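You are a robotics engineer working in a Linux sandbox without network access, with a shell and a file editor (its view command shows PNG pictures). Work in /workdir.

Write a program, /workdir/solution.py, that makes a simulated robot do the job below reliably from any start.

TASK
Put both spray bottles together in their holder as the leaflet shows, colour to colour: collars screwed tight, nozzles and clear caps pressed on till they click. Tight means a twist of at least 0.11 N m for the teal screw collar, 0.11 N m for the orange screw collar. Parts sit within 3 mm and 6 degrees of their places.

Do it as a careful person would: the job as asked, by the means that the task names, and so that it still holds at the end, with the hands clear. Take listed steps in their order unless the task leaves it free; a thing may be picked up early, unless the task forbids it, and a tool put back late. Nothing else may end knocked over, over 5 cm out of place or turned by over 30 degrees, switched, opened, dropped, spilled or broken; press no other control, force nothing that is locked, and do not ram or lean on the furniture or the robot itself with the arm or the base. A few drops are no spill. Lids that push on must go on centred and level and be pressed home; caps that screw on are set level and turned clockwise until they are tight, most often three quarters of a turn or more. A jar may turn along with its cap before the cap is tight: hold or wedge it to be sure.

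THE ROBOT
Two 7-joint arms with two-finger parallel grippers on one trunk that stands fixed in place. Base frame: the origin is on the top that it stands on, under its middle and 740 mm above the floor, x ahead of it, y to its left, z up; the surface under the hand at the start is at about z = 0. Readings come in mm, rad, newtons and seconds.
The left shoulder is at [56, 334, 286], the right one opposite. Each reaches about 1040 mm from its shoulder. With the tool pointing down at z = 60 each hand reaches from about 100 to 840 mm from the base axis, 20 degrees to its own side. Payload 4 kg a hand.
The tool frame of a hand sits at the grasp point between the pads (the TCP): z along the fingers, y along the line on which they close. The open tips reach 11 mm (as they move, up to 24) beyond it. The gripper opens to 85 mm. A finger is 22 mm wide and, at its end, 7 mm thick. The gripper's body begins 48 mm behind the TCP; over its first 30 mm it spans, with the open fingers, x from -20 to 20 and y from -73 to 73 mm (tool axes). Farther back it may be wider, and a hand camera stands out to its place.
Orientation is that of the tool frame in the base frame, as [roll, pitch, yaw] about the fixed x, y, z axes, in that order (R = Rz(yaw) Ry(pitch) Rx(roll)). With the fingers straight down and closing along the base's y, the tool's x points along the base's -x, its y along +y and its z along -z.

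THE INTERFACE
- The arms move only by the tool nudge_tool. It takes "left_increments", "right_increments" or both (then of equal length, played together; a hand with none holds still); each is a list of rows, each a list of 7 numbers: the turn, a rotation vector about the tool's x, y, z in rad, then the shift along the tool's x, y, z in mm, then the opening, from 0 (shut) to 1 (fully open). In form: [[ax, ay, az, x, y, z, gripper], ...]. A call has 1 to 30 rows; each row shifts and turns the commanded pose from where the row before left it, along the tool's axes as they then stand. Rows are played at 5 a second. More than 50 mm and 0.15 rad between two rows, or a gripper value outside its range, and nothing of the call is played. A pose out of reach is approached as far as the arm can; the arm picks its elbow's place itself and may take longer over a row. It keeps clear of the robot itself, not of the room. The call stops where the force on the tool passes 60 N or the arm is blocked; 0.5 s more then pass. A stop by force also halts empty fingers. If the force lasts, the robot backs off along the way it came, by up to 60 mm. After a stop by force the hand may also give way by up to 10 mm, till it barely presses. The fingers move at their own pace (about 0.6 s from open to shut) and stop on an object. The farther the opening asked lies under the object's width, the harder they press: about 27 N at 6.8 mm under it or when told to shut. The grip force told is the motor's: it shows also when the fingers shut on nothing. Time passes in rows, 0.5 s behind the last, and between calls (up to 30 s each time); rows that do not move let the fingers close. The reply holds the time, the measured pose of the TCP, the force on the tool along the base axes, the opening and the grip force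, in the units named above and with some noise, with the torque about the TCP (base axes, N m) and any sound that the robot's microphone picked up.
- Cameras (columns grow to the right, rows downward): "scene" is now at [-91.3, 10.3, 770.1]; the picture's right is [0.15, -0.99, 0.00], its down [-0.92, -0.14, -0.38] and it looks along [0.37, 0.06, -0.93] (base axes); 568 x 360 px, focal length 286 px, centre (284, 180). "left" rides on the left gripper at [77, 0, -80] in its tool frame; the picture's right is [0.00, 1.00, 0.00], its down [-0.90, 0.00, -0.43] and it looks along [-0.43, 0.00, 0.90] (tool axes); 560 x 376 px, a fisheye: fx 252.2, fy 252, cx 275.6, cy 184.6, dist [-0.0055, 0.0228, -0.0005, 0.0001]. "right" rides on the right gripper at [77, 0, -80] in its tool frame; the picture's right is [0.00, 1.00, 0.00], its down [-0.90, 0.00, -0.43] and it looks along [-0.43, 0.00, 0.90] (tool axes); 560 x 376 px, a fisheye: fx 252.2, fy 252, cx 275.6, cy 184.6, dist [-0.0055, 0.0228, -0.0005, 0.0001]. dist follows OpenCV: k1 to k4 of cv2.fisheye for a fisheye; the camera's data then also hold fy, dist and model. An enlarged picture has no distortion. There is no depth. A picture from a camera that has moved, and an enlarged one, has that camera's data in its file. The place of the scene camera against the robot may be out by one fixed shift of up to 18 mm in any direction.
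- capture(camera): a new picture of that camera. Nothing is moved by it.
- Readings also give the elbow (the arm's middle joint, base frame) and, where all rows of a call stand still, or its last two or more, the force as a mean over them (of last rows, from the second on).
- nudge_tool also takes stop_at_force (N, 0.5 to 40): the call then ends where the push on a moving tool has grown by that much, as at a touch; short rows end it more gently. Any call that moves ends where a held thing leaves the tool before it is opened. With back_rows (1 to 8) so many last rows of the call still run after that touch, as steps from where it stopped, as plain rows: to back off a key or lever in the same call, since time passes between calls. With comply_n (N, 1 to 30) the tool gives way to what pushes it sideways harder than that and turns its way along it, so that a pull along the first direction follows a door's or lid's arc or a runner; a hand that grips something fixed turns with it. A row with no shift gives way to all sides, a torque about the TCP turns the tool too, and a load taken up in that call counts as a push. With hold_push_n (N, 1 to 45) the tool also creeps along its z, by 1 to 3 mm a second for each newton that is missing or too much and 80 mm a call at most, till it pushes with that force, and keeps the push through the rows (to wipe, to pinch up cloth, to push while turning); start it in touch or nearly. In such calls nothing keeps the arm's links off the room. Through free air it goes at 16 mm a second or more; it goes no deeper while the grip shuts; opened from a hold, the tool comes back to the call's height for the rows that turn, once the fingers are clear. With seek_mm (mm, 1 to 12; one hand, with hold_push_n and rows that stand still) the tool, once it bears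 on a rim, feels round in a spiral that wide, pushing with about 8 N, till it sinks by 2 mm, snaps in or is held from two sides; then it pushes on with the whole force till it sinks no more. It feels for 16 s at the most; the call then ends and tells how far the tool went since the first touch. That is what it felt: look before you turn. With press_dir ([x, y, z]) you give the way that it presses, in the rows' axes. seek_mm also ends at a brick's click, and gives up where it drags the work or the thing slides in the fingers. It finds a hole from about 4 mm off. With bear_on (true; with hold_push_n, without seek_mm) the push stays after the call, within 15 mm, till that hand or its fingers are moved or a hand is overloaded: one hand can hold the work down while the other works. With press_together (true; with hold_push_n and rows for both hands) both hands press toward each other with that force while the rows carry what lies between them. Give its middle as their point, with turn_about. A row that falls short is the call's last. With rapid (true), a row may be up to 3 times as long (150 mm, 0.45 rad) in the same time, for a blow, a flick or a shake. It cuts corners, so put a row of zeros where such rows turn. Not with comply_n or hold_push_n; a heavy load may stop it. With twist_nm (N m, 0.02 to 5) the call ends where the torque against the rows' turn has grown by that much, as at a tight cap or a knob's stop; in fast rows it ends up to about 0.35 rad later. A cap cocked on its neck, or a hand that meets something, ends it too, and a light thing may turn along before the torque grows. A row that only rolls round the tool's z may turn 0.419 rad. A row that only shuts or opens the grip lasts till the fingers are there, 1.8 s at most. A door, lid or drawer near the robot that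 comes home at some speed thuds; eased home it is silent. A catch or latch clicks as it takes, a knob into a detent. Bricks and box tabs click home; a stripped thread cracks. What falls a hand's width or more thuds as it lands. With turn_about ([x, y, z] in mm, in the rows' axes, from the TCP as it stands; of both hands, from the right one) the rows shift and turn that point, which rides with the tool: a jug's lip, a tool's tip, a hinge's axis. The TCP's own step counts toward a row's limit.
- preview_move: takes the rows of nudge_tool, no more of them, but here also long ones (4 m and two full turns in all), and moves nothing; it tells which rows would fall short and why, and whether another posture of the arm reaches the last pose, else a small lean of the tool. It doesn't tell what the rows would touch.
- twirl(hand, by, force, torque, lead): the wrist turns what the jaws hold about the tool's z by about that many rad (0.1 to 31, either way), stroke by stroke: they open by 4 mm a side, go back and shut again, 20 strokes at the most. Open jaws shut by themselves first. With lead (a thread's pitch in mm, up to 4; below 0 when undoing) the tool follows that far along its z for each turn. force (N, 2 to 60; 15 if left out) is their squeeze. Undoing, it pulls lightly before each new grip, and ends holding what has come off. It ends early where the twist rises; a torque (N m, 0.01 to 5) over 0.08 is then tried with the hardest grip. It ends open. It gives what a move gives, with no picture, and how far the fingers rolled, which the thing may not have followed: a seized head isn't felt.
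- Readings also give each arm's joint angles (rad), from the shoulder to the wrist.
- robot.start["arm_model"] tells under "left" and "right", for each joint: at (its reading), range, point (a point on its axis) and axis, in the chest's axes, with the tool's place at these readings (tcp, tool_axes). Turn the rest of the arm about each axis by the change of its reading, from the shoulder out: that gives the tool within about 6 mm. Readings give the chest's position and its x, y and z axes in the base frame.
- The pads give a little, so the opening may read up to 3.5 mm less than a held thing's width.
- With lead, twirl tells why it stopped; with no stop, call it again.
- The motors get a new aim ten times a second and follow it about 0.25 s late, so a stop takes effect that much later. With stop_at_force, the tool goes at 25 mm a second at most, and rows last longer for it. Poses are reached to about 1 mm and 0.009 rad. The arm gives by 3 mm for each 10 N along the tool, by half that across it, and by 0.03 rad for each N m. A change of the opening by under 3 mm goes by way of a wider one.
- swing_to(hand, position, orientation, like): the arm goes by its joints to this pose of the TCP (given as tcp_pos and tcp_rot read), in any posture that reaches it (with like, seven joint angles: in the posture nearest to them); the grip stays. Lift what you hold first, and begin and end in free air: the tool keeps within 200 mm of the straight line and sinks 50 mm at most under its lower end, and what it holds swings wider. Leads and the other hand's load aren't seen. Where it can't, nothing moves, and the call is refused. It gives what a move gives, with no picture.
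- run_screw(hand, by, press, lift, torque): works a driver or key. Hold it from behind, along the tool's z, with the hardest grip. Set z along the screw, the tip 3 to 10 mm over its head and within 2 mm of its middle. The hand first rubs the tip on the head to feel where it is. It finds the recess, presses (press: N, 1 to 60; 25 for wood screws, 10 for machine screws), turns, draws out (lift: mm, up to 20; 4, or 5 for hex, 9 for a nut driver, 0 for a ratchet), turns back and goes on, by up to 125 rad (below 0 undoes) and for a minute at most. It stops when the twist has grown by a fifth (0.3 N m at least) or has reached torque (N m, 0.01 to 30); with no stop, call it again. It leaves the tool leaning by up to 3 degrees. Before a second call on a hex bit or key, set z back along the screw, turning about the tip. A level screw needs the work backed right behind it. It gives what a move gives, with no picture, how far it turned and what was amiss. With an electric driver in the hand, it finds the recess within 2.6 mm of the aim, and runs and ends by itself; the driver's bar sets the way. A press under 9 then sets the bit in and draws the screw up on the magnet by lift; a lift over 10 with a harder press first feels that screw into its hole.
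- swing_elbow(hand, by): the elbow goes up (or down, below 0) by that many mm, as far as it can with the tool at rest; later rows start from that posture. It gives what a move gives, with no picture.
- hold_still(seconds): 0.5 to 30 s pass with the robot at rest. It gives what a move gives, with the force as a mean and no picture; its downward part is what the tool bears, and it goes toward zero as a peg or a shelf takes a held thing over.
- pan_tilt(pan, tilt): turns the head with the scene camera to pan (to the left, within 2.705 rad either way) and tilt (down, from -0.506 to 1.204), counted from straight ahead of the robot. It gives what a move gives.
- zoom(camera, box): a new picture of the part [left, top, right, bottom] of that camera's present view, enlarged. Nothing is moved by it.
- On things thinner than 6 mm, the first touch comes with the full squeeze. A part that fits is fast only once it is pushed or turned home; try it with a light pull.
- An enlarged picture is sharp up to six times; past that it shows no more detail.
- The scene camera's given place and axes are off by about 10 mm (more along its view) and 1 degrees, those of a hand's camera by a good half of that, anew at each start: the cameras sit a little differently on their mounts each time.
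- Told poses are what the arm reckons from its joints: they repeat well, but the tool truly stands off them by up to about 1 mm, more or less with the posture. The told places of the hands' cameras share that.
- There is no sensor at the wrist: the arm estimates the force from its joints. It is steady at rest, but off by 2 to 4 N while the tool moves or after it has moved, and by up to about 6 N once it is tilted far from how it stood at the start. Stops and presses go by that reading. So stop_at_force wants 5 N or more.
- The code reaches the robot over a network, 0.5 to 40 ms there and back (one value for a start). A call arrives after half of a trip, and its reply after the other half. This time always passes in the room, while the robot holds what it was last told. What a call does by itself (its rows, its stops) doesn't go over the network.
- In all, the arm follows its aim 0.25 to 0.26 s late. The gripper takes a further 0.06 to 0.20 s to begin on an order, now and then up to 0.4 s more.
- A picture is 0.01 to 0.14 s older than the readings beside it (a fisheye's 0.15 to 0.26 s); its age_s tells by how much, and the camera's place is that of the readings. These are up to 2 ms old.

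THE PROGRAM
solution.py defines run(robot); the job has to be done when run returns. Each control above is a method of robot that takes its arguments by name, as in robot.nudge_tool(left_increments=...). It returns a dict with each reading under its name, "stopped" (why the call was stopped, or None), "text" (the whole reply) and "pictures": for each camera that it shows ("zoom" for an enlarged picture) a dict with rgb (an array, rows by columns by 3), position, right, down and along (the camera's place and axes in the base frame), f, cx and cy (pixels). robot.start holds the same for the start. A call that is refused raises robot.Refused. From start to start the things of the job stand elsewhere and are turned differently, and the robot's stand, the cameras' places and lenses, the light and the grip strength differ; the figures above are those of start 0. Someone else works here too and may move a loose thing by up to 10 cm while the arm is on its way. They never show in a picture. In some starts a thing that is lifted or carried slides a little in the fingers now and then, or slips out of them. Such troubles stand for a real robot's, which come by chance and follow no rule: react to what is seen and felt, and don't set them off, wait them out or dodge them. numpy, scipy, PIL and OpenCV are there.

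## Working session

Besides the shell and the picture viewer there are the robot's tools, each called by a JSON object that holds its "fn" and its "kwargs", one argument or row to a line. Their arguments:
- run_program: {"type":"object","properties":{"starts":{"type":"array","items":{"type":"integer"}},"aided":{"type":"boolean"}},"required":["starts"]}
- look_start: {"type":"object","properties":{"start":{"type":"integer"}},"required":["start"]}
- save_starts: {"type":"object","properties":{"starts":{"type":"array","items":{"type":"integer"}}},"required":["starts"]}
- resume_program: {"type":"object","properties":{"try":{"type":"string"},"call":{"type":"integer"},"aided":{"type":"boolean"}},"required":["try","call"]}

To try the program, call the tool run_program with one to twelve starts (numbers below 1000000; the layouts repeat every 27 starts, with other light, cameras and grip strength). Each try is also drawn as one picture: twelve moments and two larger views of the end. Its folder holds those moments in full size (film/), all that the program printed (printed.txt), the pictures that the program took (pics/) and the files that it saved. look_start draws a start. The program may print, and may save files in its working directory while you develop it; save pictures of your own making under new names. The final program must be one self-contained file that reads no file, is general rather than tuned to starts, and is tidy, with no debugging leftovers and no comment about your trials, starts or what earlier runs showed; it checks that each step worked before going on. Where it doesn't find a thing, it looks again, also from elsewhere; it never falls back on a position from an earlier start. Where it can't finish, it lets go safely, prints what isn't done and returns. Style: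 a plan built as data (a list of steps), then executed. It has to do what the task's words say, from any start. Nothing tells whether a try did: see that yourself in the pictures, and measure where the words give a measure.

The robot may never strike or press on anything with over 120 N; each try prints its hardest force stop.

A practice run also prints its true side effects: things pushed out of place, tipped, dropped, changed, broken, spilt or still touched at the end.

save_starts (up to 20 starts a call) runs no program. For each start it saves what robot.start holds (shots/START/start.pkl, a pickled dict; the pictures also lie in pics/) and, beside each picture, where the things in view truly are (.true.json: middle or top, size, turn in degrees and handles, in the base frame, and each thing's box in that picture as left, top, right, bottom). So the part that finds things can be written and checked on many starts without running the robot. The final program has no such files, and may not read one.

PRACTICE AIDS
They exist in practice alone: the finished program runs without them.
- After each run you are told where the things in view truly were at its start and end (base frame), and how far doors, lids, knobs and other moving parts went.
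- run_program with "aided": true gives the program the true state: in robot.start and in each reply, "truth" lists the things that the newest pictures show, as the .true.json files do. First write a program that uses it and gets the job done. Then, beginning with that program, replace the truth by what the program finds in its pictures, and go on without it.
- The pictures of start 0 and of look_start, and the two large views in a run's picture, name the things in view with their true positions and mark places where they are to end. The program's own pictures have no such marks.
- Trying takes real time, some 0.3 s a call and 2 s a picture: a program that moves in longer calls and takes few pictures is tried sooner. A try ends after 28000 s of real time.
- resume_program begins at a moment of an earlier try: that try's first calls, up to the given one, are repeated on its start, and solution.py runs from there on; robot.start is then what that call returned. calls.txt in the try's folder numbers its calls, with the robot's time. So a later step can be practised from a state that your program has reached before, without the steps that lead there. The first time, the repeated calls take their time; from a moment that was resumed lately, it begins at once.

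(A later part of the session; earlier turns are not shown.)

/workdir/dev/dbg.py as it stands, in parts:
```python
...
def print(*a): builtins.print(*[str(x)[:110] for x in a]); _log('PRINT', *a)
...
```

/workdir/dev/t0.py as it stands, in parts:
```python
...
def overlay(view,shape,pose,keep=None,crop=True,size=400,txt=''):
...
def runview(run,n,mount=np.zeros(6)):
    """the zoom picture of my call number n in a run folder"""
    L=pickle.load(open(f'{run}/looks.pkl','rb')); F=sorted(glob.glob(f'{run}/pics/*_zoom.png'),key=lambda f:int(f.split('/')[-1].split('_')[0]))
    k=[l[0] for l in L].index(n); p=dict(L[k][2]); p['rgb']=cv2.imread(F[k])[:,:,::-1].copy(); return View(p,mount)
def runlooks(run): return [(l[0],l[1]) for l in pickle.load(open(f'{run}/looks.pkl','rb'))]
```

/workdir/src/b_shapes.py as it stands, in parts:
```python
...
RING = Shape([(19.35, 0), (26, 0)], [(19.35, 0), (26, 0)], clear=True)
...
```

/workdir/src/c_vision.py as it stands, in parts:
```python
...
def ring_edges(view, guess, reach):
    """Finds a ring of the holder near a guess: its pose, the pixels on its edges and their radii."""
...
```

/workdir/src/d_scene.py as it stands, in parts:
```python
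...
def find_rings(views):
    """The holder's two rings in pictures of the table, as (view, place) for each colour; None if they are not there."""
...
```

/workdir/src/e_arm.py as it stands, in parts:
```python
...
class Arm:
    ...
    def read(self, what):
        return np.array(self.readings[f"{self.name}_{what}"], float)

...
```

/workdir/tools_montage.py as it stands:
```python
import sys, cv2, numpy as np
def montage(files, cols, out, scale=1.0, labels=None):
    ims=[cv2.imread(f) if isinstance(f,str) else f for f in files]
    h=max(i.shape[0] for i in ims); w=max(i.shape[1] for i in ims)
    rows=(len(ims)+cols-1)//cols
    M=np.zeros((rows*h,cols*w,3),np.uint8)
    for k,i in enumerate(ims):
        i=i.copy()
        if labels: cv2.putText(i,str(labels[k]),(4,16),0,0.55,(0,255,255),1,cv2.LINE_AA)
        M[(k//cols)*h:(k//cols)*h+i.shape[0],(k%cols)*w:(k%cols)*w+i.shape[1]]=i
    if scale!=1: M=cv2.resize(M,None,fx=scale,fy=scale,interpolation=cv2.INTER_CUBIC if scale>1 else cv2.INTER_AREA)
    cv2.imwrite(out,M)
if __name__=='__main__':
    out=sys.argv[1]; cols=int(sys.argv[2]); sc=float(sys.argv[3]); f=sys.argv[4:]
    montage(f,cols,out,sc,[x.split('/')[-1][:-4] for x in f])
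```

```bash
cd /workdir && cat src/e_arm.py src/f_grasp.py
```

```text
# ---------------------------------------------------------------- the arms

UPPER_ARM, FOREARM, HAND_LENGTH = 421.0, 314.5, 309.5
FULL_OPENING = 85.0
ROLL = 0.22  # rad for each row; in a faster roll the elbow swings out to help the wrist
LENS = np.array([77.0, 0.0, -80.0])
LENS_AXES = np.array([[0, 1, 0], [-0.9024, 0, -0.4309], [-0.4309, 0, 0.9024]]).T
PARKING = {"left": (np.array([260.0, 560.0, 400.0]), 50), "right": (np.array([330.0, -350.0, 430.0]), 0)}


class Trouble(Exception):
    """Something did not go as it should; the step may be tried again."""


@lru_cache(maxsize=4096)
def tool_axes(yaw, pitch=0.0):
    """Fingers down, the camera toward the heading yaw; pitch swings the fingers toward the camera's side."""
    return Rotation.from_euler("ZXY", [yaw, 180, pitch], degrees=True).as_matrix()


def fingertips(opening):
    """How far the fingertips stand past the TCP."""
    return np.interp(opening, [26, 34, 51, 70, 85], [24, 23, 20.7, 16, 10.8])


@lru_cache(maxsize=None)
def hand_points(opening=FULL_OPENING, shut=0.0):
    """Points on the hand and wrist, in the tool frame, for fingers that move between two openings."""
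    points = [(x, side * (opening / 2 + y), fingertips(shut) - back)
              for back, thick in ((0, 8), (8, 14), (22, 19), (37, 24), (55, 28))
              for x, side, y in product((-11, 0, 11), (-1, 1), (0, thick / 2, thick))]
    knuckles, camera = ((-20, 20), (-73, 73), (-78, -48)), ((60, 94), (-15, 15), (-100, -66))
    plug, module = ((-53, -29), (-15, 15), (-110, -70)), ((32, 77), (-46, 46), (-160, -120))
    for box in (knuckles, camera, plug, module):
        points += product(*(np.linspace(low, high, int((high - low) / 18) + 2) for low, high in box))
    points += [heading(a) * (40 if z > -120 else 46) + UP * z for a in range(0, 360, 30) for z in range(-80, -330, -40)]
    return np.array(points)


class Arm:
    def __init__(self, robot, name, readings):
        self.robot, self.name, self.readings = robot, name, readings
        self.side = 1 if name == "left" else -1
        self.shoulder = np.array([60.0, 330.0 * self.side, 286.0])
        self.mount = np.zeros(6)
        self.aim = self.place()
        self.opening = float(self.read("width"))
        self.load, self.load_width = None, 0.0
        self.parked = self.at_rest = False
        self.sounds = []

    def read(self, what):
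        return np.array(self.readings[f"{self.name}_{what}"], float)

    def place(self):
        return self.read("tcp_pos"), Rotation.from_euler("xyz", self.read("tcp_rot")).as_matrix()

    def holds(self):
        return self.load is not None and abs(self.read("width") + 1 - self.load_width) < 4.5

    def load_pose(self):
        return self.load.pose.out_of(*self.place())

    def outward(self, point):
        """The heading from the shoulder to a point."""
        return np.degrees(np.arctan2(point[1] - self.shoulder[1], point[0] - self.shoulder[0]))

    def postures(self, position, axes):
        """The joint angles for this tool pose with the elbow up and no joint near its end, the straightest wrist first."""
        wrist = position - HAND_LENGTH * axes[:, 2] - self.shoulder
        span, pan = np.linalg.norm(wrist), np.arctan2(wrist[1], wrist[0])
        if not 258 < span < 715 or abs(pan) > 2.0:
            return []
        bend = np.arccos((span ** 2 - UPPER_ARM ** 2 - FOREARM ** 2) / (2 * UPPER_ARM * FOREARM))
        lean = np.arccos(wrist[2] / span) - np.arcsin(FOREARM * np.sin(bend) / span)
        rest = (turn(UP * pan) @ turn([0, lean + bend, 0])).T @ axes * [-1, -1, 1]
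        found = []
        for sign in (1, -1) if rest[0, 2] >= 0 else (-1, 1):
            roll = np.arctan2(sign * rest[1, 2], sign * rest[0, 2])
            nod = sign * np.arccos(np.clip(rest[2, 2], -1, 1))
            spin = np.arctan2(sign * rest[2, 1], -sign * rest[2, 0])
            if abs(roll) < 2.2 and abs(nod) < 1.9 and abs(spin) < 2.7:
                found.append(np.array([-self.side * pan, lean, 0, bend, self.side * roll, nod, self.side * spin]))
        return found

    def postures_toward(self, position, axes, onward):
        """The joint angles for this tool pose from which the hand can go straight to the position onward."""
        ends = self.postures(onward, axes)
        return [joints for joints in self.postures(position, axes) if any(np.abs(joints - end).max() < 1.2 for end in ends)]

    def tool_at(self, joints):
        """Where the tool is at these joint angles."""
        model = self.readings["arm_model"][self.name]
        position, axes = np.array(model["tcp"]), np.array(model["tool_axes"]).T
        for point, axis, change in reversed(list(zip(model["point"], model["axis"], joints - model["at"]))):
            turned = turn(np.array(axis) * change)
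            position, axes = point + turned @ (position - point), turned @ axes
        return position + self.readings["chest position"], axes

    def elbow(self, joints):
        return self.shoulder + turn(-self.side * joints[0] * UP) @ turn([0, joints[1], 0]) @ UP * UPPER_ARM

    def lifted(self, position, axes, load=None):
        """The place straight over this one where the hand and its load are clear of all that stands on the board."""
        lowest = (hand_points() @ axes[2]).min()
        if load:
            lowest = min(lowest, load.pose.middle @ axes[2] - load.kind.shape.drop(axes @ load.pose.axis))
        return np.r_[position[:2], CLEAR_HEIGHT - lowest]

    def reaches(self, scene, position, axes, load=None):
        """Whether the hand can come down to this pose, clear of the room and of the other, parked arm."""
        points = position + hand_points() @ axes.T
        other = PARKING["right" if self.side > 0 else "left"][0]
        if not (scene.within(points).all() and gap(points, other).min() > 135
                and gap(points, self.shoulder * [1, -1, 1]).min() > 170):
            return False
        above = self.lifted(position, axes, load)
        ends = self.postures_toward(position, axes, above), self.postures_toward(above, axes, position)
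        return all(postures and scene.from_wall(self.elbow(postures[0])) > 125 for postures in ends)

    def call(self, control, **arguments):
        reply = getattr(self.robot, control)(**arguments)
        self.readings.update(reply)
        self.sounds += [line for line in reply["text"].splitlines() if line.startswith("heard") and "thud" not in line]
        self.parked = self.at_rest = False
        return reply

    def arrive(self, reply, position, axes, may_stop=False):
        short = reply["stopped"] or "out of reach" in reply["text"]
        self.aim = self.place() if short else (position, axes)
        if self.load and not self.holds():
            raise Trouble(f"the {self.load.kind.name} has left the fingers")
        if short and not (may_stop and reply["stopped"]):
            raise Trouble(f"the {self.name} arm fell short ({reply['stopped'] or 'out of reach'})")
        return bool(short)

    def dip(self, joints):
        """How far the hand or its load would sink under the clear height on a swing to these joint angles."""
        way = [self.tool_at(between) for between in np.linspace(self.read("joint angles"), joints, 15)]
        return max(self.lifted(position, axes, self.load)[2] - position[2] for position, axes in way)

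    def swing_through(self, position, axes, joints, legs):
        """Goes by the joints in so many legs; tells whether the arm found the way."""
        for left in range(legs, 0, -1):
            like = joints + (self.read("joint angles") - joints) * (left - 1) / left
            place, turned = self.tool_at(like) if left > 1 else (position, axes)
            try:
                reply = self.call("swing_to", hand=self.name, position=place.tolist(), like=like.tolist(),
                                  orientation=Rotation.from_matrix(turned).as_euler("xyz").tolist())
            except self.robot.Refused:
                return False
            self.arrive(reply, place, turned)
        return True

    def swing_over(self, position, axes, onward):
        """Goes by the joints, as high up as that needs, and then straight down; tells whether there was a way."""
        for choice, over in product((0, 1), (0, 40, 80, 120, 170)):
            place = position + UP * over
            for joints in self.postures_toward(place, axes, onward)[choice:choice + 1]:
                if self.dip(joints) > 12:
                    self.rise(UP * over)
                if self.dip(joints) <= 12 and any(self.swing_through(place, axes, joints, legs) for legs in (1, 4)):
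                    if over:
                        self.move(position)
                    return True
        return False

    def swing(self, position, axes, onward=None):
        """Goes by the joints; failing that, by way of a point before the shoulder with the fingers down."""
        onward, before = position if onward is None else onward, self.shoulder + [300, -100 * self.side, 50]
        if not self.swing_over(position, axes, onward) and not (
                self.swing_over(before, tool_axes(self.outward(before)), before) and self.swing_over(position, axes, onward)):
            raise Trouble(f"the {self.name} arm has no way there")

    def move(self, position=None, axes=None, step=30.0, rest=0, **feel):
        """Goes in a straight line, then rests for so many rows. With a way to feel, tells whether that stopped it."""
        start, first = self.aim
        position = start if position is None else position
        axes = first if axes is None else axes
        spin = Rotation.from_matrix(first.T @ axes).as_rotvec()
        shift = position - start
        only_rolls = np.abs(np.r_[shift, spin[:2]]).max() < 1e-6
        count = int(max(np.linalg.norm(shift) / step, np.linalg.norm(spin) / (ROLL if only_rolls else 0.14))) + 1
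        rows = [[*spin / count, *(first @ turn(spin * k / count)).T @ shift / count] for k in range(count)]
        return self.play(rows + [[0] * 6] * rest, position, axes, **feel)

    def shift(self, by, **how):
        return self.move(self.aim[0] + by, **how)

    def play(self, rows, position, axes, **feel):
        rows = [[float(value) for value in (*row, np.clip(self.opening / FULL_OPENING, 0, 1))] for row in rows]
        for k in range(0, len(rows), 30):
            reply = self.call("nudge_tool", **{f"{self.name}_increments": rows[k:k + 30]}, **feel)
            if self.arrive(reply, position, axes, may_stop=bool(feel)):
                return True
        return False

    def steer(self, position, axes=None):
        """Goes to a pose and makes up for a miss that is more than the slack in the joints."""
        self.move(position, axes)
        self.settle()
        axes, reached = self.aim[1], self.place()
        if np.linalg.norm(reached[0] - position) > 1 or np.abs(reached[1] - axes).max() > 0.015:
            self.aim = reached
            self.move(position, axes)
            self.settle()

    def settle(self):
        if not self.at_rest:
            self.move(rest=1)
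            self.at_rest = True

    def press(self, force, depth):
        """Creeps ahead, by about depth at the most, till it pushes with that force; tells whether a click was heard."""
        heard = len(self.sounds)
        self.play([[0] * 6] * min(int(4 * depth / force) + 8, 30), *self.aim, hold_push_n=force)
        self.aim = self.place()[0], self.aim[1]
        return len(self.sounds) > heard

    def grip(self, opening):
        self.opening = opening
        self.play([[0] * 6], *self.aim)

    def let_go(self, spare=12.0):
        width, self.load = self.read("width"), None
        self.grip(float(width + spare))

    def rise(self, aside=0.0):
        above = self.lifted(*self.aim, self.load) + aside
        if above[2] > self.aim[0][2] + 1:
            self.move(above)

    def park(self):
        if not self.parked:
            position, yaw = PARKING[self.name]
            self.rise()
            self.swing(position, tool_axes(yaw))
            self.parked = True

    def look(self, point, half):
        """An enlarged picture that reaches half mm round a point."""
        self.settle()
        position, axes = self.place()
        seen = (axes @ LENS_AXES).T @ (point - position - axes @ LENS)
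        pixel = np.array([275.6, 184.6]) + 252 * unit(seen[:2]) * np.arccos(unit(seen)[2])
        reach = 252 * np.arctan(half / np.linalg.norm(seen))
        pixel = np.clip(pixel, reach, np.array([560, 376]) - reach)
        box = np.r_[pixel - reach, pixel + reach].clip(0, [560, 376, 560, 376])
        return View(self.robot.zoom(camera=self.name, box=box.tolist())["pictures"]["zoom"], self.mount)


# ---------------------------------------------------------------- choosing grasps

PITCHES = (0, 10, -10, 20, -20, 25, -25, 30, -30, 38, -38, 45, -45, 52, -52)
SET_DOWN, TO_LIE = 50.0, 150.0


@dataclass
class Grasp:
    arm: Arm
    position: np.ndarray
    axes: np.ndarray
    opening: float
    width: float
    cost: float


def lean(held):
    """The pitch of the tool at which a held part is upright."""
    return np.degrees(np.arctan2(held.axis[0], -held.axis[2]))


def fit_to_mount(load):
    """Whether a part that is held like this can go straight onto the stack."""
    return angle(load.pose.axis, -UP) < 7


def ways_down(load, width):
    """How the hand can set a part down, best first, as (cost, pitch, the TCP's height over the ground).

    It is best left upright, else lying, and must neither fall far nor topple."""
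    shape, held = load.kind.shape, load.pose
    hand = hand_points(width + 12, width)
    steady = 0 if shape is PUMP else 0.35 * np.degrees(np.arctan2(2 * shape.radius, shape.height))
    level = [round(lean(held) + quarter) for quarter in (-180, -90, 0, 90, 180)]
    ways = []
    for pitch in [pitch for pitch in level if abs(pitch) < 60] + list(range(-60, 61, 6)):
        axes = tool_axes(0, pitch)
        tilt = angle(axes @ held.axis, UP)
        quarters = round(tilt / 90)
        off = abs(tilt - 90 * quarters)
        if off < (18 if quarters == 1 else steady):
            touching = shape.drop(axes @ held.axis) - axes[2] @ held.middle
            fall = max(1.5 - (hand @ axes[2]).min() - touching, 0)
            if fall < (6.5 if shape.height < 50 else 1):
                ways.append((TO_LIE * quarters + 3 * fall + off + 0.1 * abs(pitch), pitch, touching + fall))
    return sorted(ways)


def approaches(thing):
    """The ways in which the tool may be turned to grip a part, as (cost, axes, width, heights on the part to aim at)."""
    kind, pose = thing.kind, thing.pose
    along_band = np.linspace(kind.band[0] + 3, kind.band[1] + 1, 5)
    if abs(pose.axis[2]) > 0.5:
        frame = upright(pose.axis * np.sign(pose.axis[2]))
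        heights = [kind.tips + 11] if pose.axis[2] > 0 else along_band - 4
        return [(0.6 * abs(pitch), frame @ tool_axes(yaw, pitch), kind.width, heights)
                for yaw in range(0, 360, 15) for pitch in PITCHES]
    yaw = np.degrees(np.arctan2(pose.axis[1], pose.axis[0]))
    heights = (72, 77, 82) if kind is FALLEN_PUMPS else along_band
    ways = [(0.3 * abs(pitch), tool_axes(yaw + flip, pitch), kind.width, heights)
            for flip in (0, 180) for pitch in PITCHES]
    if kind is FALLEN_PUMPS:  # its thin tube may be taken askew, since the closing fingers swing it straight
        ways += [(TO_LIE + abs(skew) + 0.3 * abs(pitch), tool_axes(yaw + flip + skew, pitch), TUBE, (42, 28, 14))
                 for flip, skew, pitch in product((0, 180), (0, 17, -17, 34, -34), PITCHES[:11])]
    if kind.shape.height < 50:
        ways += [(20 + 0.3 * abs(pitch), tool_axes(yaw + flip, pitch), kind.shape.height, [kind.shape.height / 2])
                 for flip in (90, 270) for pitch in PITCHES[:9]]
    return ways


def between_pads(kind, held, width):
    """How many mm of the part's flank, or of its end past the middle, the pads get hold of. They must miss a flange."""
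    def on_pads(points, spare=0):
        back = fingertips(width) - points[:, 2]
        return ((np.abs(points[:, 0]) < 10 + spare) & (back > -spare) & (back < 37)).sum()

    def on_axis(heights):
        return held.middle + held.axis * (np.array(heights)[:, None] - kind.shape.height / 2)

    if abs(held.axis[1]) > 0.7:
        return 0.5 * on_pads(held.middle + UP * np.arange(-2, 8, 0.5)[:, None])
    if kind is FALLEN_PUMPS and on_pads(on_axis([FLANGE]) + np.outer(range(-8, 9), np.cross(held.axis, [0, 1, 0])), 3):
        return 0
    return 0.5 * on_pads(on_axis(np.arange(*kind.band, 0.5) + 0.25))


def choose_grasp(scene, arms, thing, failed=()):
    """The grasp with which a part gets onto the stack soonest and with the most room; None if there is none."""
    kind, pose = thing.kind, thing.pose
    options = []
    for arm, (cost, axes, width, heights) in product(arms, approaches(thing)):
        cost += 0.04 * angle(axes[:, 0], heading(arm.outward(pose.middle))) + 0.02 * gap(pose.middle, arm.shoulder)
        cost += 5 * arm.parked
        cost += sum(10 + 30 * (angle(axes[:, 0], tried.axes[:, 0]) < 20) for tried in failed if tried.arm is arm)
        options.append((cost, arm, axes, width, heights))
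    best = None
    for least, arm, axes, width, heights in sorted(options, key=lambda option: option[0]):
        direct = fit_to_mount(Thing(kind, Pose(pose.middle, axes.T @ pose.axis)))
        least += 0 if direct else SET_DOWN
        for height, aside in product(heights, (0, 4, -4, 8, -8)):
            if best and least + 2 * abs(aside) >= best.cost:
                continue
            aimed = pose.middle + pose.axis * (height - kind.shape.height / 2) + axes @ [aside, 0, 11 - fingertips(width)]
            if not arm.reaches(scene, aimed + 5 * UP, axes):
                continue
            for spare, margin, narrow in ((17, 8, 0), (12, 4, 10), (7, 1.5, 25)):
                hand = aimed + hand_points(width + spare, width) @ axes.T
                position = aimed + UP * max(1.5 - scene.room(hand, margin, [thing]), 0)
                load = Thing(kind, pose.into(position, axes))
                hold = between_pads(kind, load.pose, width)
                if hold < 5.5 or width == TUBE and spare < 3 + 25 * abs(load.pose.axis[1]):
                    continue
                ways = [(0,)] if direct or width > TUBE and choose_stand(scene, arm, load) else ways_down(load, width)
                cost = least + 2 * abs(aside) + narrow + 4 * max(9 - hold, 0) + (ways[0][0] if ways else np.inf)
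                cost += direct * 2 * (position - aimed)[2]
                cost += 60 * (not scene.in_sight(thing, position + axes @ LENS + 25 * UP))
                if cost < (best.cost if best else np.inf) and arm.reaches(scene, position, axes):
                    best = Grasp(arm, position, axes, width + spare, width, cost)
    return best


def choose_stand(scene, arm, load):
    """A free stand for a held pump: the tool's position and axes, and the pump in it. None if there is no such."""
    if load.kind.shape is not PUMP or abs(lean(load.pose)) > 68:
        return None
    taken = scene.shunned + [thing.pose.middle for thing in scene.loose if thing.perch]
    for stand, rel in product(scene.stands, sorted(range(-180, 180, 20), key=abs)):
        thing = Thing(PUMPS, PUMP.standing(stand, STAND_TOP - FLANGE), 2.0, STAND_TOP)
        axes = tool_axes(arm.outward(stand) + rel, round(lean(load.pose)))
        position = thing.pose.middle - axes @ load.pose.middle
        short = max(1.5 - scene.room(position + hand_points(30, load.kind.width) @ axes.T, 10), 0)
        if all(gap(stand, place) > 20 for place in taken) and short < 42 and arm.reaches(scene, position, axes, load):
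            return position + UP * short, axes, thing
    return None


def choose_resting_place(scene, arms, arm):
    """Where to set a held part down so that it can be gripped better: the tool's position and axes, and the part."""
    shape = arm.load.kind.shape
    hand = hand_points(arm.load_width + 14, arm.load_width)
    places = scene.open_places()
    for cost, pitch, height in ways_down(arm.load, arm.load_width)[:4]:
        best, tried = None, 0
        for place, rel in product(places[:40:2], (0, 45, -45, 90, -90, 135, -135, 180)):
            axes = tool_axes(arm.outward(place) + rel, pitch)
            position = place + UP * height - axes @ arm.load.pose.middle * [1, 1, 0]
            if not arm.reaches(scene, position, axes, arm.load) or scene.room(position + hand @ axes.T, 10) < 1.4:
                continue
            axis = axes @ arm.load.pose.axis
            axis = np.sign(axis[2]) * UP if abs(axis[2]) > 0.7 else unit(axis * [1, 1, 0])
            thing = Thing(arm.load.kind, Pose(place + UP * shape.drop(axis), axis), 2.0)
            if scene.room(thing.pose.middle + np.outer([-0.5, 0, 0.5], axis * [1, 1, 0]) * shape.height, 25) < 0:
                continue
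            after = choose_grasp(scene, arms, thing)
            tried += 1
            if after and (not best or after.cost < best[0]):
                best = after.cost, position, axes, thing
            if best and (best[0] < max(cost, TO_LIE) or tried > 6):
                return best[1:]
        if best:
            return best[1:]
    raise Trouble(f"there is no room to set the {arm.load.kind.name} down")
```

```bash
cd /workdir && sed -n 1,330p src/g_job.py
```

```text
# ---------------------------------------------------------------- the job

@dataclass(frozen=True)
class Top:
    """What is to be seen on a stack: a shape, the height of its foot, and the height above which it shows.

    It counts as being there if the share sure of its edges shows."""
    shape: Shape
    foot: float
    perch: float
    sure: float = 0.4

    def shows(self, points):
        return points[:, 2] > self.perch - 0.5


@dataclass(frozen=True)
class Seat:
    """How a part goes on. Its foot meets the stack at the height entry and is in place within slack of home.

    A part that fits snugly is pressed on with the force push."""
    onto: Top
    result: Top
    entry: float
    home: float
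    slack: float
    push: float = 0.0
    clicks: bool = False


BARE_RING, BARE_NECK, BARE_PUMP = Top(RING, HOLDER_TOP, 0), Top(BOTTLE, 15, 60), Top(PUMP_TOP, 113, 113, 0.52)
LOOSE_COLLAR, TIGHT_COLLAR, BARE_STEM = Top(COLLAR, 109, 109), Top(COLLAR, 101.5, 102.5), Top(PUMP_TOP, 113, 124.5)
IN_RING = Seat(BARE_RING, BARE_NECK, entry=HOLDER_TOP, home=15, slack=10)
IN_NECK = Seat(BARE_NECK, BARE_PUMP, entry=113, home=25, slack=8)
ON_NECK = Seat(BARE_PUMP, LOOSE_COLLAR, entry=127, home=109, slack=2.6, push=5)
ON_STEM = Seat(BARE_STEM, Top(NOZZLE, 128, 128, 0.55), entry=135, home=128, slack=3, push=13, clicks=True)
ON_COLLAR = Seat(Top(SPRAY_HEAD, 101.5, 102.5), Top(CAP, 117.5, 124, 0.5), entry=141, home=117.5, slack=3, push=13, clicks=True)

SQUEEZE = 9.0
SPIRAL = [0.45 * np.sqrt(k) * heading(137.5 * k) for k in range(20)]
THREAD_LEAD = 2.8
TIGHT_TWIST = 0.16


class Job:
    def __init__(self, robot):
        self.robot = robot
        readings = dict(robot.start)
        self.arms = [Arm(robot, name, readings) for name in ("left", "right")]
        self.scene = None
        self.head_mount = np.zeros(6)
        self.failed_grasps = []
        self.disturbed = self.retrying = False

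    # ---- getting about

    def travel(self, arm, position, axes, alone=True):
        """Brings a hand to the clear height over a position; the other arm makes way."""
        for other in self.arms:
            if other is not arm and alone:
                other.park()
        arm.rise()
        above = arm.lifted(position, axes, arm.load)
        arm.swing(np.r_[above[:2], max(above[2], position[2])], axes, position)

    def handiest(self, point):
        return sorted(self.arms, key=lambda arm: gap(point, arm.shoulder) + 150 * arm.parked)

    # ---- looking

    def overview(self):
        """Enlarged pictures of the whole table from the head, with both arms out of the way."""
        for arm in self.arms:
            arm.park()
        self.robot.pan_tilt(pan=0, tilt=1.13)
        whole = View(self.robot.capture(camera="scene")["pictures"]["scene"])
        views = []
        for xs, ys in product(((40, 330), (260, 550)), ((-580, -130), (-200, 250), (180, 630))):
            pixels = whole.project(np.array(list(product(xs, ys, [10.0]))))
            box = np.r_[np.maximum(pixels.min(0), 0), np.minimum(pixels.max(0), whole.size)]
            views.append(View(self.robot.zoom(camera="scene", box=box.tolist())["pictures"]["zoom"], self.head_mount))
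        return views

    def survey(self):
        """Notes where the holder and the loose parts are now."""
        views = self.overview()
        seen = find_rings(views)
        if seen and max(gap(place, self.scene.rings[colour]) for (_, place), colour in zip(seen, COLOURS)) > 6:
            self.scene.place_holder(np.array([place for _, place in seen]))
        for view in views:
            self.scene.scan(view)
        self.disturbed = False

    def get_ready(self):
        """Finds the holder, sets all three cameras right by its rings, and notes where the parts are."""
        views = self.overview()
        seen = find_rings(views)
        rings = np.array([place for _, place in seen or self.seek_holder()])
        for arm in self.arms:
            rings = self.tune(arm, rings)
        if seen:
            sightings = [one for k, (view, place) in enumerate(seen) for one in sight(view, k, place, 5)]
            self.head_mount = calibrate(sightings, rings, 0.1)[0]
        for view in views:
            view.remount(self.head_mount)
            self.scene.scan(view)

    def seek_holder(self):
        for point in np.array(list(product((280, 400), (50, -150, 250), [300.0]))):
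            arm = self.handiest(point)[0]
            self.travel(arm, point, tool_axes(arm.outward(point)))
            found = find_rings([arm.look(point * [1, 1, 0], 220)])
            if found:
                return found
        raise Trouble("the holder is not to be found")

    def tune(self, arm, rings):
        """Learns how a hand's camera sits on its mount by looking at the rings from three sides, far and near."""
        self.travel(arm, np.r_[rings.mean(0)[:2], 240], tool_axes(0))
        arm.opening, sightings = 3.0, []
        for height, yaws in ((240, (0, 90, 180)), (100, (180, 90, 0))):
            middle, found = rings.mean(0), []
            for yaw in yaws:
                arm.move(np.r_[middle[:2], height], tool_axes(-arm.side * yaw))
                view = arm.look(middle, 95 if sightings else 115)
                found += [one for k in (0, 1) for one in sight(view, k, rings[k], 8 if sightings else 30)]
            if len(found) < 4:
                raise Trouble(f"the {arm.name} camera does not show the holder")
            sightings += found
            mount, rings, miss = calibrate(sightings, rings, 50)
            if miss > 0.8:
                raise Trouble(f"the pictures of the {arm.name} camera do not agree")
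            arm.mount, self.scene = mount, self.scene or Scene(rings)
            self.scene.place_holder(rings)
        return rings

    def vantage(self, thing):
        """An arm, a position and two turns of the tool from which to look at a part, with a free view if that can be."""
        point = thing.pose.middle
        for choosy, away, rel, arm in product((True, False), (0, 50, 100, 150, 200), (0, 90, -90), self.handiest(point)):
            for way in (0, 45, -45, 90, -90, 180):
                position = np.r_[point[:2], 204] + away * heading(arm.outward(point) + way)
                turns = [tool_axes(arm.outward(position) + rel + side) for side in (-35, 35)]
                if all(arm.reaches(self.scene, position, axes) for axes in turns) and (
                        not choosy or all(self.scene.in_sight(thing, position + axes @ LENS) for axes in turns)):
                    return arm, position, turns
        return None

    def inspect(self, lead):
        """Looks closely at a place where a part may be; gives the part if it is there or near."""
        kind, scene = lead.kind, self.scene
        vantage = self.vantage(lead)
        if not vantage:
            return None
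        arm, position, turns = vantage
        self.travel(arm, position, turns[0])
        arm.opening = FULL_OPENING
        if not lead.perch:
            scene.forget(lead)
        seen = scene.scan_closely(arm.look(lead.pose.middle * [1, 1, 0], 140))
        suspects = [thing for thing in seen if thing.kind is kind and not lead.perch]
        if lead.merit > 0.35 and all(gap(thing.pose.middle, lead.pose.middle) > 12 for thing in suspects):
            suspects.append(lead)
        for thing in sorted(suspects, key=lambda thing: gap(thing.pose.middle, lead.pose.middle) - 200 * thing.merit)[:3]:
            scene.forget(thing)
            point, half = self.window(thing)
            views = [arm.look(point, half + 12)]
            turns.reverse()
            arm.swing(arm.aim[0], turns[0])
            views.append(arm.look(point, half + 12))
            if thing.perch:
                pose = self.pinpoint(kind.shape, thing.pose, views, thing.shows)
            else:
                pose = identify(kind, views, thing.pose, scene.ground)
            if pose.score > kind.sure * (0.75 if thing.perch else 1):
                scene.note(Thing(kind, pose, 1.0, thing.perch))
                return scene.loose[-1]
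        return None

    @staticmethod
    def window(thing):
        """The middle of what shows of a part, and how far that reaches."""
        shape, pose = thing.kind.shape, thing.pose
        hidden = max(thing.perch - pose.middle[2] + shape.height / 2, 0) if thing.perch else 0
        return pose.middle + pose.axis * hidden / 2, np.hypot(shape.radius, (shape.height - hidden) / 2)

    @staticmethod
    def pinpoint(shape, guess, views, shows, rises=(0,), play=(2, 2, 1, 0.02, 0.02, 0.02)):
        """The pose of a part that is near a guess, or higher than that by one of the given rises."""
        guesses = [Pose(guess.middle + UP * rise, guess.axis) for rise in rises]
        guesses += [slide(shape, [guess], views[0], 6, shows)[0] for guess in guesses]
        return max((fit(shape, guess, views, play, reach=1.5, keep=shows) for guess in guesses),
                   key=lambda pose: pose.score)

    def leads(self, kind):
        """Places where a part may be: where it was seen, then where the head sees it now, then all over the table."""
        def known(least):
            things = [thing for thing in self.scene.loose if thing.kind.name == kind.name and thing.merit > least]
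            return sorted(things, key=lambda thing: -thing.merit - 0.2 * (self.scene.ground(thing.pose.middle, 60) > 0))

        if self.disturbed:
            self.survey()
        yield from (thing for thing in known(0.28) if thing in self.scene.loose)
        self.survey()
        yield from (thing for thing in known(0.2) if thing in self.scene.loose)
        for ahead, across in product((120, -70), (250, -250, 80, -80, 430, -430)):
            yield Thing(FALLEN_PUMPS if kind is PUMPS else kind, Pose(self.scene.board.point(ahead, across, 10), UP), 0)

    def find(self, kind):
        for lead in self.leads(kind):
            thing = self.inspect(lead)
            if thing:
                return thing
        raise Trouble(f"no {kind.name} is to be found")

    def look_at_stack(self, arm, colour, top, rises=(0,), yaws=(-50, 50), alone=True):
        """Measures the top of a stack from two sides, with the hand over it."""
        guess = top.shape.standing(self.scene.rings[colour], top.foot)
        pitch = round(lean(arm.load.pose)) if arm.load else 0
        views = []
        for rel in yaws:
            axes = tool_axes(arm.outward(guess.middle) + rel, pitch)
            if views:
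                arm.move(axes=axes)
            else:
                self.travel(arm, arm.lifted(guess.middle, axes, arm.load), axes, alone)
            point = np.r_[guess.middle[:2], max(guess.middle[2], top.perch + top.shape.height / 3 * bool(top.perch))]
            views.append(arm.look(point, top.shape.radius + top.shape.height / 4 + 10))
        if len(rises) == 1:
            return self.pinpoint(top.shape, guess, views, top.shows, rises, (2, 2, 1.5, 0.01, 0.01, 0.01))
        level = self.pinpoint(top.shape, guess, views, top.shows, rises, (2, 2, 3, 0.05, 0.05, 0.05))
        cocked = [self.pinpoint(top.shape, Pose(guess.middle, unit(UP + 0.45 * heading(way))), views, top.shows, (6,),
                                (2, 2, 3, 0.15, 0.15, 0.15)) for way in range(0, 360, 45) if level.score < top.sure + 0.15]
        return max([level] + cocked, key=lambda pose: pose.score + 0.1 * (pose is level))

    def look_at_load(self, arm):
        """Measures how the part sits in the fingers now: it may have slid along them or swung between the pads."""
        shape, held, tips = arm.load.kind.shape, arm.load.pose, fingertips(arm.load_width)
        view = arm.look(arm.load_pose().middle, np.hypot(shape.radius, shape.height / 2) + 12)
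        position, axes = arm.place()
        pivot = held.middle + held.axis * ((UP * (tips - 6) - held.middle) @ held.axis)

        def shows(points):
            x, y, z = ((points - position) @ axes).T
            return (np.abs(y) < arm.load_width / 2 - 0.6) | (z - 1.3 * (11 - x) > tips)

        def best(swings, loose):
            poses = []
            for slid, swung in product((0, 2.5, -2.5, 5, -5, 8), swings):
                turned = turn([0, swung, 0])
                guess = Pose(pivot + UP * slid + turned @ (held.middle - pivot), turned @ held.axis)
                play = [0.2 + 15 * loose, 0.4, 2, 0.012, loose, 0.006]
                poses.append(fit(shape, guess.out_of(position, axes), [view], play, axes, 1.5, shows).into(position, axes))
            return max(poses, key=lambda pose: pose.score - 0.008 * abs(pose.middle[2] - held.middle[2]))

        pose = best([0], 0.006)
        if pose.score < 0.36:
            swung = best(np.outer([-1, 1], np.arange(0.1, 0.75, 0.1)).ravel(), 0.03)
            pose = swung if swung.score > max(0.52, 2 * pose.score) else pose
        if pose.score > 0.3:
            arm.load.pose = pose

    # ---- handling

    def pick(self, thing):
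        """Grips a part after a last look, and lifts it; gives the arm that has it."""
        kind, shape = thing.kind, thing.kind.shape
        grasp = choose_grasp(self.scene, self.arms, thing, self.failed_grasps)
        if not grasp:
            raise Trouble(f"there is no room to grip the {kind.name}")
        self.failed_grasps.append(grasp)
        arm = grasp.arm
        lowest = grasp.position[2] + (hand_points(grasp.opening, grasp.width) @ grasp.axes[2]).min()
        descent = thing.pose.middle[2] + shape.drop(-thing.pose.axis) + 12 - lowest
        self.travel(arm, grasp.position, grasp.axes)
        arm.opening = grasp.opening
        arm.move(grasp.position + UP * descent)
        point, half = self.window(thing)
        turns = 0.03 * (thing.pose.tilt > 5)
        pose = fit(shape, thing.pose, [arm.look(point, half + 8)], [2, 2, 0.05, 1e-4, 1e-4, turns + 1e-4],
                   keep=thing.shows)
        if pose.score < 0.6 * thing.pose.score:
            raise Trouble(f"the {kind.name} is no longer where it was")
        position = grasp.position + (pose.middle - thing.pose.middle) * [1, 1, 0]
        arm.steer(position + UP * descent)
        if arm.move(position, step=5, stop_at_force=8):
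            raise Trouble(f"the fingers met something beside the {kind.name}")
        arm.grip(grasp.width - SQUEEZE)
        held = pose.into(*arm.place())
        held.middle[1] = 0
        held.axis = unit(held.axis * ([0, 1, 0] if abs(held.axis[1]) > 0.7 else [1, 0, 1]))
        arm.load, arm.load_width = Thing(kind, held), grasp.width
        if not arm.holds():
            arm.let_go(grasp.opening - arm.read("width"))
            raise Trouble(f"the fingers missed the {kind.name}")
        self.failed_grasps.pop()
        self.scene.forget(thing)
        if thing.perch:
            self.scene.stands = [np.r_[pose.middle[:2], STAND_TOP] if gap(stand, pose.middle) < 10 else stand
                                 for stand in self.scene.stands]
            arm.shift(UP * (thing.perch - pose.middle[2] + shape.height / 2 + 12), step=15)
        ends = pose.middle + np.outer([-0.5, 0.5], pose.axis) * shape.height
        arm.rise(sum(unit((pose.middle - one.shoulder) * [1, 1, 0]) * max(90 - gap(ends, one.shoulder).min(), 0)
                     for one in self.arms))
        return arm

    def set_down(self, arm):
        """Puts the held part on a free place of the board, upright if it can; a pump goes back into a stand."""
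        kind, scene = arm.load.kind, self.scene
        self.look_at_load(arm)
        position, axes, thing = choose_stand(scene, arm, arm.load) or choose_resting_place(scene, self.arms, arm)
        scene.shunned.append(thing.pose.middle)
        self.travel(arm, position, axes)
        arm.steer(position + UP * (100 if thing.perch else 12))
        arm.move(position, step=5 if thing.perch else 2, stop_at_force=6)
        if arm.place()[0][2] > position[2] + 7:
            raise Trouble(f"something is in the way of the {kind.name}")
        arm.let_go(20 if thing.perch else 12)
        scene.shunned.pop()
        scene.note(thing)
        arm.shift(UP * 20, step=10)
        arm.rise()

    def fetch(self, kind):
        """Gets a part into a hand the right way up, setting it down and gripping it anew where it has to."""
        for _ in range(5):
            arm = self.pick(self.find(kind))
            if fit_to_mount(arm.load):
                return arm
            self.set_down(arm)
```

```bash
cd /workdir && sed -n 330,600p src/g_job.py
```

```text
            self.set_down(arm)
        raise Trouble(f"the {kind.name} could not be turned upright")

    def line_up(self, arm, colour, seat):
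        """The pose of the tool at which the held part will be home on the stack."""
        target = self.look_at_stack(arm, colour, seat.onto)
        if target.score < 0.3:
            self.disturbed = True
            raise Trouble(f"the {colour} stack is not as it should be")
        self.look_at_load(arm)
        kind, held = arm.load.kind, arm.load.pose
        if not fit_to_mount(arm.load):
            raise Trouble(f"the {kind.name} has turned in the fingers")
        axes = upright(arm.load_pose().axis).T @ arm.aim[1]
        foot = held.middle - held.axis * kind.shape.height / 2
        return target.middle + UP * (seat.home - seat.onto.foot - seat.onto.shape.height / 2) - axes @ foot, axes

    def lower_in(self, arm, colour, seat):
        """Lowers the held part into its hole. Where it meets something on the way, it is lined up anew."""
        for aside in 2 * np.array(SPIRAL[:4]):
            home, axes = self.line_up(arm, colour, seat)
            arm.steer(home + aside + UP * (seat.entry - seat.home + 5), axes)
            arm.move(home + aside - UP, step=4, stop_at_force=7)
            if arm.place()[0][2] - home[2] < seat.slack:
                return
            arm.rise()
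        raise Trouble(f"the {arm.load.kind.name} does not go in")

    def press_on(self, arm, colour, seat):
        """Presses the held part onto the stack, a little aside where it lands on a rim; tells whether it clicked."""
        home, axes = self.line_up(arm, colour, seat)
        height = seat.entry - seat.home
        for aside in SPIRAL:
            arm.steer(home + aside + UP * (height + 5), axes)
            if arm.press(seat.push, height + 5):
                return True
            height = arm.place()[0][2] - home[2]
            if height < seat.slack:
                return False
            arm.shift(UP * 5)
        if height > seat.entry - seat.home - 3:
            raise Trouble(f"the {arm.load.kind.name} does not go on")
        arm.shift(-UP * 5, step=2, stop_at_force=6)
        return False

    def push_on(self, arm, thing):
        """Presses a part that sits on a stack level and home with the shut fingertips."""
        arm.opening = 0.0
        top = thing.pose.middle[2] + thing.kind.shape.drop(-thing.pose.axis)
        arm.steer(np.r_[self.scene.rings[thing.stack][:2], top + fingertips(0) + 5])
        arm.press(25, 15)
        arm.rise()

    def find_on_stack(self, arm, colour, kind, top):
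        """The part as it sits on the stack and how much too high it is, or None if it is not there."""
        for yaws in ((50, -50), (-100, 0)):
            pose = self.look_at_stack(arm, colour, top, rises=(0, 3, 7), yaws=yaws)
            if pose.score > top.sure:
                high = pose.middle[2] - top.shape.height / 2 - top.foot
                pose.middle = pose.middle - pose.axis * (kind.shape.height - top.shape.height) / 2
                return Thing(kind, pose, 3.0, top.perch, colour), high
        return None

    def accept(self, thing, high):
        """Notes a part as built if it sits in its place; tells whether it does."""
        scene = self.scene
        if abs(high) > 2.2 or thing.pose.tilt > 6:
            return False
        scene.forget(thing)
        scene.built = [other for other in scene.built if (other.kind, other.stack) != (thing.kind, thing.stack)] + [thing]
        return True

    def settled(self, arm, colour, kind, seat, clicked=False):
        """Looks whether a part is in its place on the stack. One that has not clicked yet is pressed first.

        One that sits askew is noted as loose, to be taken up again."""
        found = self.find_on_stack(arm, colour, kind, seat.result)
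        if found and seat.clicks and not clicked:
            self.push_on(arm, found[0])
            found = self.find_on_stack(arm, colour, kind, seat.result)
        if not found or self.accept(*found):
            return bool(found)
        if seat.clicks:  # lifting it off again might take the bottle along
            raise Trouble(f"the {kind.name} is not home on the {colour} stack")
        self.scene.note(found[0])
        return False

    def mount(self, colour, kind, seat):
        if self.retrying and self.settled(self.handiest(self.scene.rings[colour])[0], colour, kind, seat):
            return
        arm = self.fetch(kind)
        clicked = (self.press_on if seat.push else self.lower_in)(arm, colour, seat)
        arm.let_go()
        arm.shift(UP * 30, step=15)
        if not self.settled(arm, colour, kind, seat, clicked):
            raise Trouble(f"the {kind.name} does not sit right on the {colour} stack")

    def centre_pump(self, colour):
        """Pinches the pump's flange together with the neck under it, from two sides, so that a collar fits over both."""
        arm = self.handiest(self.scene.rings[colour])[0]
        pump = self.look_at_stack(arm, colour, BARE_PUMP)
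        if pump.score < BARE_PUMP.sure:
            raise Trouble(f"the pump is not in the {colour} bottle")
        for rel in (50, -40):
            arm.opening = 34.0
            arm.steer(pump.middle + UP * 5, tool_axes(arm.outward(pump.middle) + rel))
            arm.grip(14.0)
            width = arm.read("width")
            arm.grip(34.0)
            if abs(width - 18.4) > 3:
                raise Trouble(f"the fingers missed the neck of the {colour} bottle")

    def steady(self, arm, colour):
        """Takes hold of a bottle from the side, low enough for the other hand to turn its collar."""
        bottle = BOTTLE.standing(self.scene.rings[colour], BARE_NECK.foot)
        options = []
        for yaw, height in product(range(15, 80, 5), (66, 70)):
            axes = tool_axes(arm.side * yaw, -60)
            position = np.r_[bottle.middle[:2], height] - 12 * axes[:, 2]
            own = [thing for thing in self.scene.built if gap(thing.pose.middle, bottle.middle) < 20]
            room = self.scene.room(position + hand_points(54, 34) @ axes.T, 5, own)
            if room > 2 and arm.reaches(self.scene, position, axes):
                options.append((abs(yaw - 45) + height - 3 * min(room, 8), position, axes))
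        if not options:
            raise Trouble(f"there is no room to hold the {colour} bottle")
        _, position, axes = min(options, key=lambda option: option[0])
        self.travel(arm, position, axes)
        arm.opening = 54.0
        arm.move(position - 55 * axes[:, 2])
        pose = fit(BOTTLE, bottle, [arm.look(bottle.middle, 60)], [1.5, 1.5, 0.5, 0.005, 0.005, 0.005],
                   keep=lambda points: (points[:, 2] > HOLDER_TOP + 3) & (points[:, 2] < 97))
        if arm.move(position + (pose.middle - bottle.middle) * [1, 1, 0], step=5, stop_at_force=10):
            raise Trouble(f"the hand met something beside the {colour} bottle")
        arm.grip(BOTTLES[colour].width - SQUEEZE)
        if abs(arm.read("width") - BOTTLES[colour].width) > 4:
            raise Trouble(f"the fingers missed the {colour} bottle")

    @staticmethod
    def stroke(arm, by, **feel):
        """Turns the wrist clockwise, following the thread."""
        (position, axes), count = arm.aim, int(np.ceil(by / ROLL))
        sink = by * THREAD_LEAD / (2 * np.pi)
        arm.play([[0, 0, by / count, 0, 0, sink / count]] * count, position + axes[:, 2] * sink, axes @ turn(UP * by), **feel)

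    def screw(self, arm, kind, collar):
        """Turns a collar down the length of its thread, and on till it has borne the twist twice running.

        The wrist swings back a little when the twist stops it, so the last turn is a plain one, till the pads slip."""
        start, outward = np.r_[collar.middle[:2], 129], arm.outward(collar.middle)
        wound = tool_axes(outward + 147)
        foot = min(collar.middle[2] - COLLAR.height / 2 + 1.2, LOOSE_COLLAR.foot)
        to_go = (foot - TIGHT_COLLAR.foot) / THREAD_LEAD * 2 * np.pi
        arm.opening, borne, turned = kind.width + 9, 0, np.pi
        for _ in range(14):
            if turned > 2.5:
                arm.move(axes=tool_axes(outward))
            arm.move(axes=wound)
            arm.steer(start)
            arm.grip(kind.width - SQUEEZE)
            if abs(arm.read("width") - kind.width) > 3:
                raise Trouble(f"the fingers missed the {kind.name}")
            if to_go > 0:
                self.stroke(arm, min(to_go + ROLL, 5))
            else:
                self.stroke(arm, 3, twist_nm=TIGHT_TWIST)
            turned = (Rotation.from_matrix(wound.T @ arm.aim[1]).as_rotvec()[2] + 0.3) % (2 * np.pi) - 0.3
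            borne = borne + 1 if to_go <= 0 and turned < 0.8 else 0
            to_go -= turned
            if borne == 2:
                self.stroke(arm, 1.2)
                return
            arm.grip(kind.width + 9)
        raise Trouble(f"the {kind.name} does not get tight")

    def tighten(self, colour):
        """One hand holds the bottle while the other screws its collar down."""
        kind = COLLARS[colour]
        holder, screwer = self.arms[::1 if (self.scene.rings[colour] - self.scene.holder.origin)[1] > 0 else -1]
        self.steady(holder, colour)
        try:
            yaws = (-holder.side * 60, -holder.side * 140)
            collar = self.look_at_stack(screwer, colour, LOOSE_COLLAR, rises=(0, -3.5, -7), yaws=yaws, alone=False)
            if collar.score < 0.3:
                raise Trouble(f"the {kind.name} is not on its bottle")
            self.screw(screwer, kind, collar)
        finally:
            screwer.grip(kind.width + 9)
            screwer.rise()
            holder.grip(54.0)
            holder.shift(-55 * holder.aim[1][:, 2], step=15)
            screwer.park()
        found = self.find_on_stack(holder, colour, kind, TIGHT_COLLAR)
        if not found or not self.accept(*found):
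            raise Trouble(f"the {kind.name} is not down on its bottle")

    # ---- when something has gone wrong

    def free_hands(self):
        """Leaves both hands empty and lifted, with whatever they held put down."""
        for arm in sorted(self.arms, key=lambda arm: -arm.aim[0][2]):
            if arm.load and not arm.holds():
                arm.load, self.disturbed = None, True
            if arm.load:
                arm.rise()
                self.set_down(arm)
            elif arm.read("grip_force") > 5:
                arm.let_go(17)
            arm.rise()


@dataclass(frozen=True)
class Step:
    text: str
    action: object
    colour: str
    arguments: tuple = ()


PLAN = [
    *(Step(f"stand the {c} bottle in the {c} ring", Job.mount, c, (BOTTLES[c], IN_RING)) for c in COLOURS),
    *(step for c in COLOURS for step in (
        Step(f"put a pump into the {c} bottle", Job.mount, c, (PUMPS, IN_NECK)),
        Step(f"centre the pump on the {c} bottle", Job.centre_pump, c))),
    *(step for c in COLOURS for step in (
        Step(f"set the {c} collar on the {c} bottle", Job.mount, c, (COLLARS[c], ON_NECK)),
        Step(f"screw the {c} collar tight", Job.tighten, c))),
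    *(Step(f"press a nozzle onto the {c} bottle", Job.mount, c, (NOZZLES, ON_STEM)) for c in COLOURS),
    *(Step(f"press a cap onto the {c} bottle", Job.mount, c, (CAPS, ON_COLLAR)) for c in COLOURS),
]


def attempt(job, text, action, tries=8):
    """Does one thing, anew after each trouble; tells whether it got done."""
    job.failed_grasps.clear()
    for count in range(tries):
        job.retrying = count > 0
        try:
            job.free_hands()
            action()
            return True
        except (Trouble, job.robot.Refused, ValueError, LookupError, cv2.error) as trouble:
            print(f"{text}: {trouble}")
    return False


def run(robot):
    job = Job(robot)
    ready = attempt(job, "find the holder and the parts", job.get_ready, tries=3)
    undone = []
    for step in PLAN:
        blocked = not ready or any(earlier.colour == step.colour for earlier in undone)
        if blocked or not attempt(job, step.text, lambda: step.action(job, step.colour, *step.arguments)):
            undone.append(step)
    attempt(job, "clear the hands", lambda: [arm.park() for arm in job.arms])
    print("Not done: " + "; ".join(step.text for step in undone) if undone else "Both spray bottles are put together.")
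```

```bash
cd /workdir && cat > tmp/r83.py <<'E'
exec(open('dev/t0.py').read())
run='runs/045_start83'
print(runlooks(run)[:20])
print(open(run+'/printed.txt').read()[-1500:])
views=[runview(run,n) for n,c in runlooks(run)[:6]]
seen=find_rings(views)
print([p for _,p in seen])
rings=np.array([p for _,p in seen])
ims=[]
for n,c in runlooks(run)[6:9]:
    v=runview(run,n)
    for k in (0,1):
        r,px,rad=ring_edges(v,rings[k],30)
        print(n,c,k,r.middle,r.score,len(px))
        ims.append(overlay(v,RING,r,crop=False,txt=f'{n} {k} {r.score:.2f}'))
    f=find_rings([v]); print('find',f and [p for _,p in f])
cv2.imwrite('tmp/m.png',np.vstack([np.hstack(ims[0::2]),np.hstack(ims[1::2])]))
E
python3 tmp/r83.py
```

```text
[(5, 'scene'), (6, 'scene'), (7, 'scene'), (8, 'scene'), (9, 'scene'), (10, 'scene'), (14, 'left'), (17, 'left'), (20, 'left'), (24, 'scene'), (25, 'scene'), (26, 'scene'), (27, 'scene'), (28, 'scene'), (29, 'scene'), (33, 'left'), (36, 'left'), (39, 'left'), (43, 'scene'), (44, 'scene')]
find the holder and the parts: the left camera does not show the holder
find the holder and the parts: the left camera does not show the holder
find the holder and the parts: the left camera does not show the holder
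Not done: stand the teal bottle in the teal ring; stand the orange bottle in the orange ring; put a pump into 

[array([306.5 , 126.11,  37.  ]), array([307.01,  36.82,  37.  ])]
14 left 0 [276.56 148.22  37.  ] 0.4303956881169925 62
14 left 1 [277.46  57.4   37.  ] 0.42584368622814234 65
find [array([275.37, 148.49,  37.  ]), array([276.45,  57.82,  37.  ])]
17 left 0 [298.74 152.88  37.  ] 0.43984331799048343 65
17 left 1 [299.2  62.4  37. ] 0.45937365447933554 69
find [array([297.88, 153.61,  37.  ]), array([298.51,  63.23,  37.  ])]
20 left 0 [303.15 131.65  37.  ] 0.7364649886847485 123
20 left 1 [304.15  41.18  37.  ] 0.7393487704126324 126
find [array([303.15, 131.64,  37.  ]), array([304.14,  41.18,  37.  ])]
```

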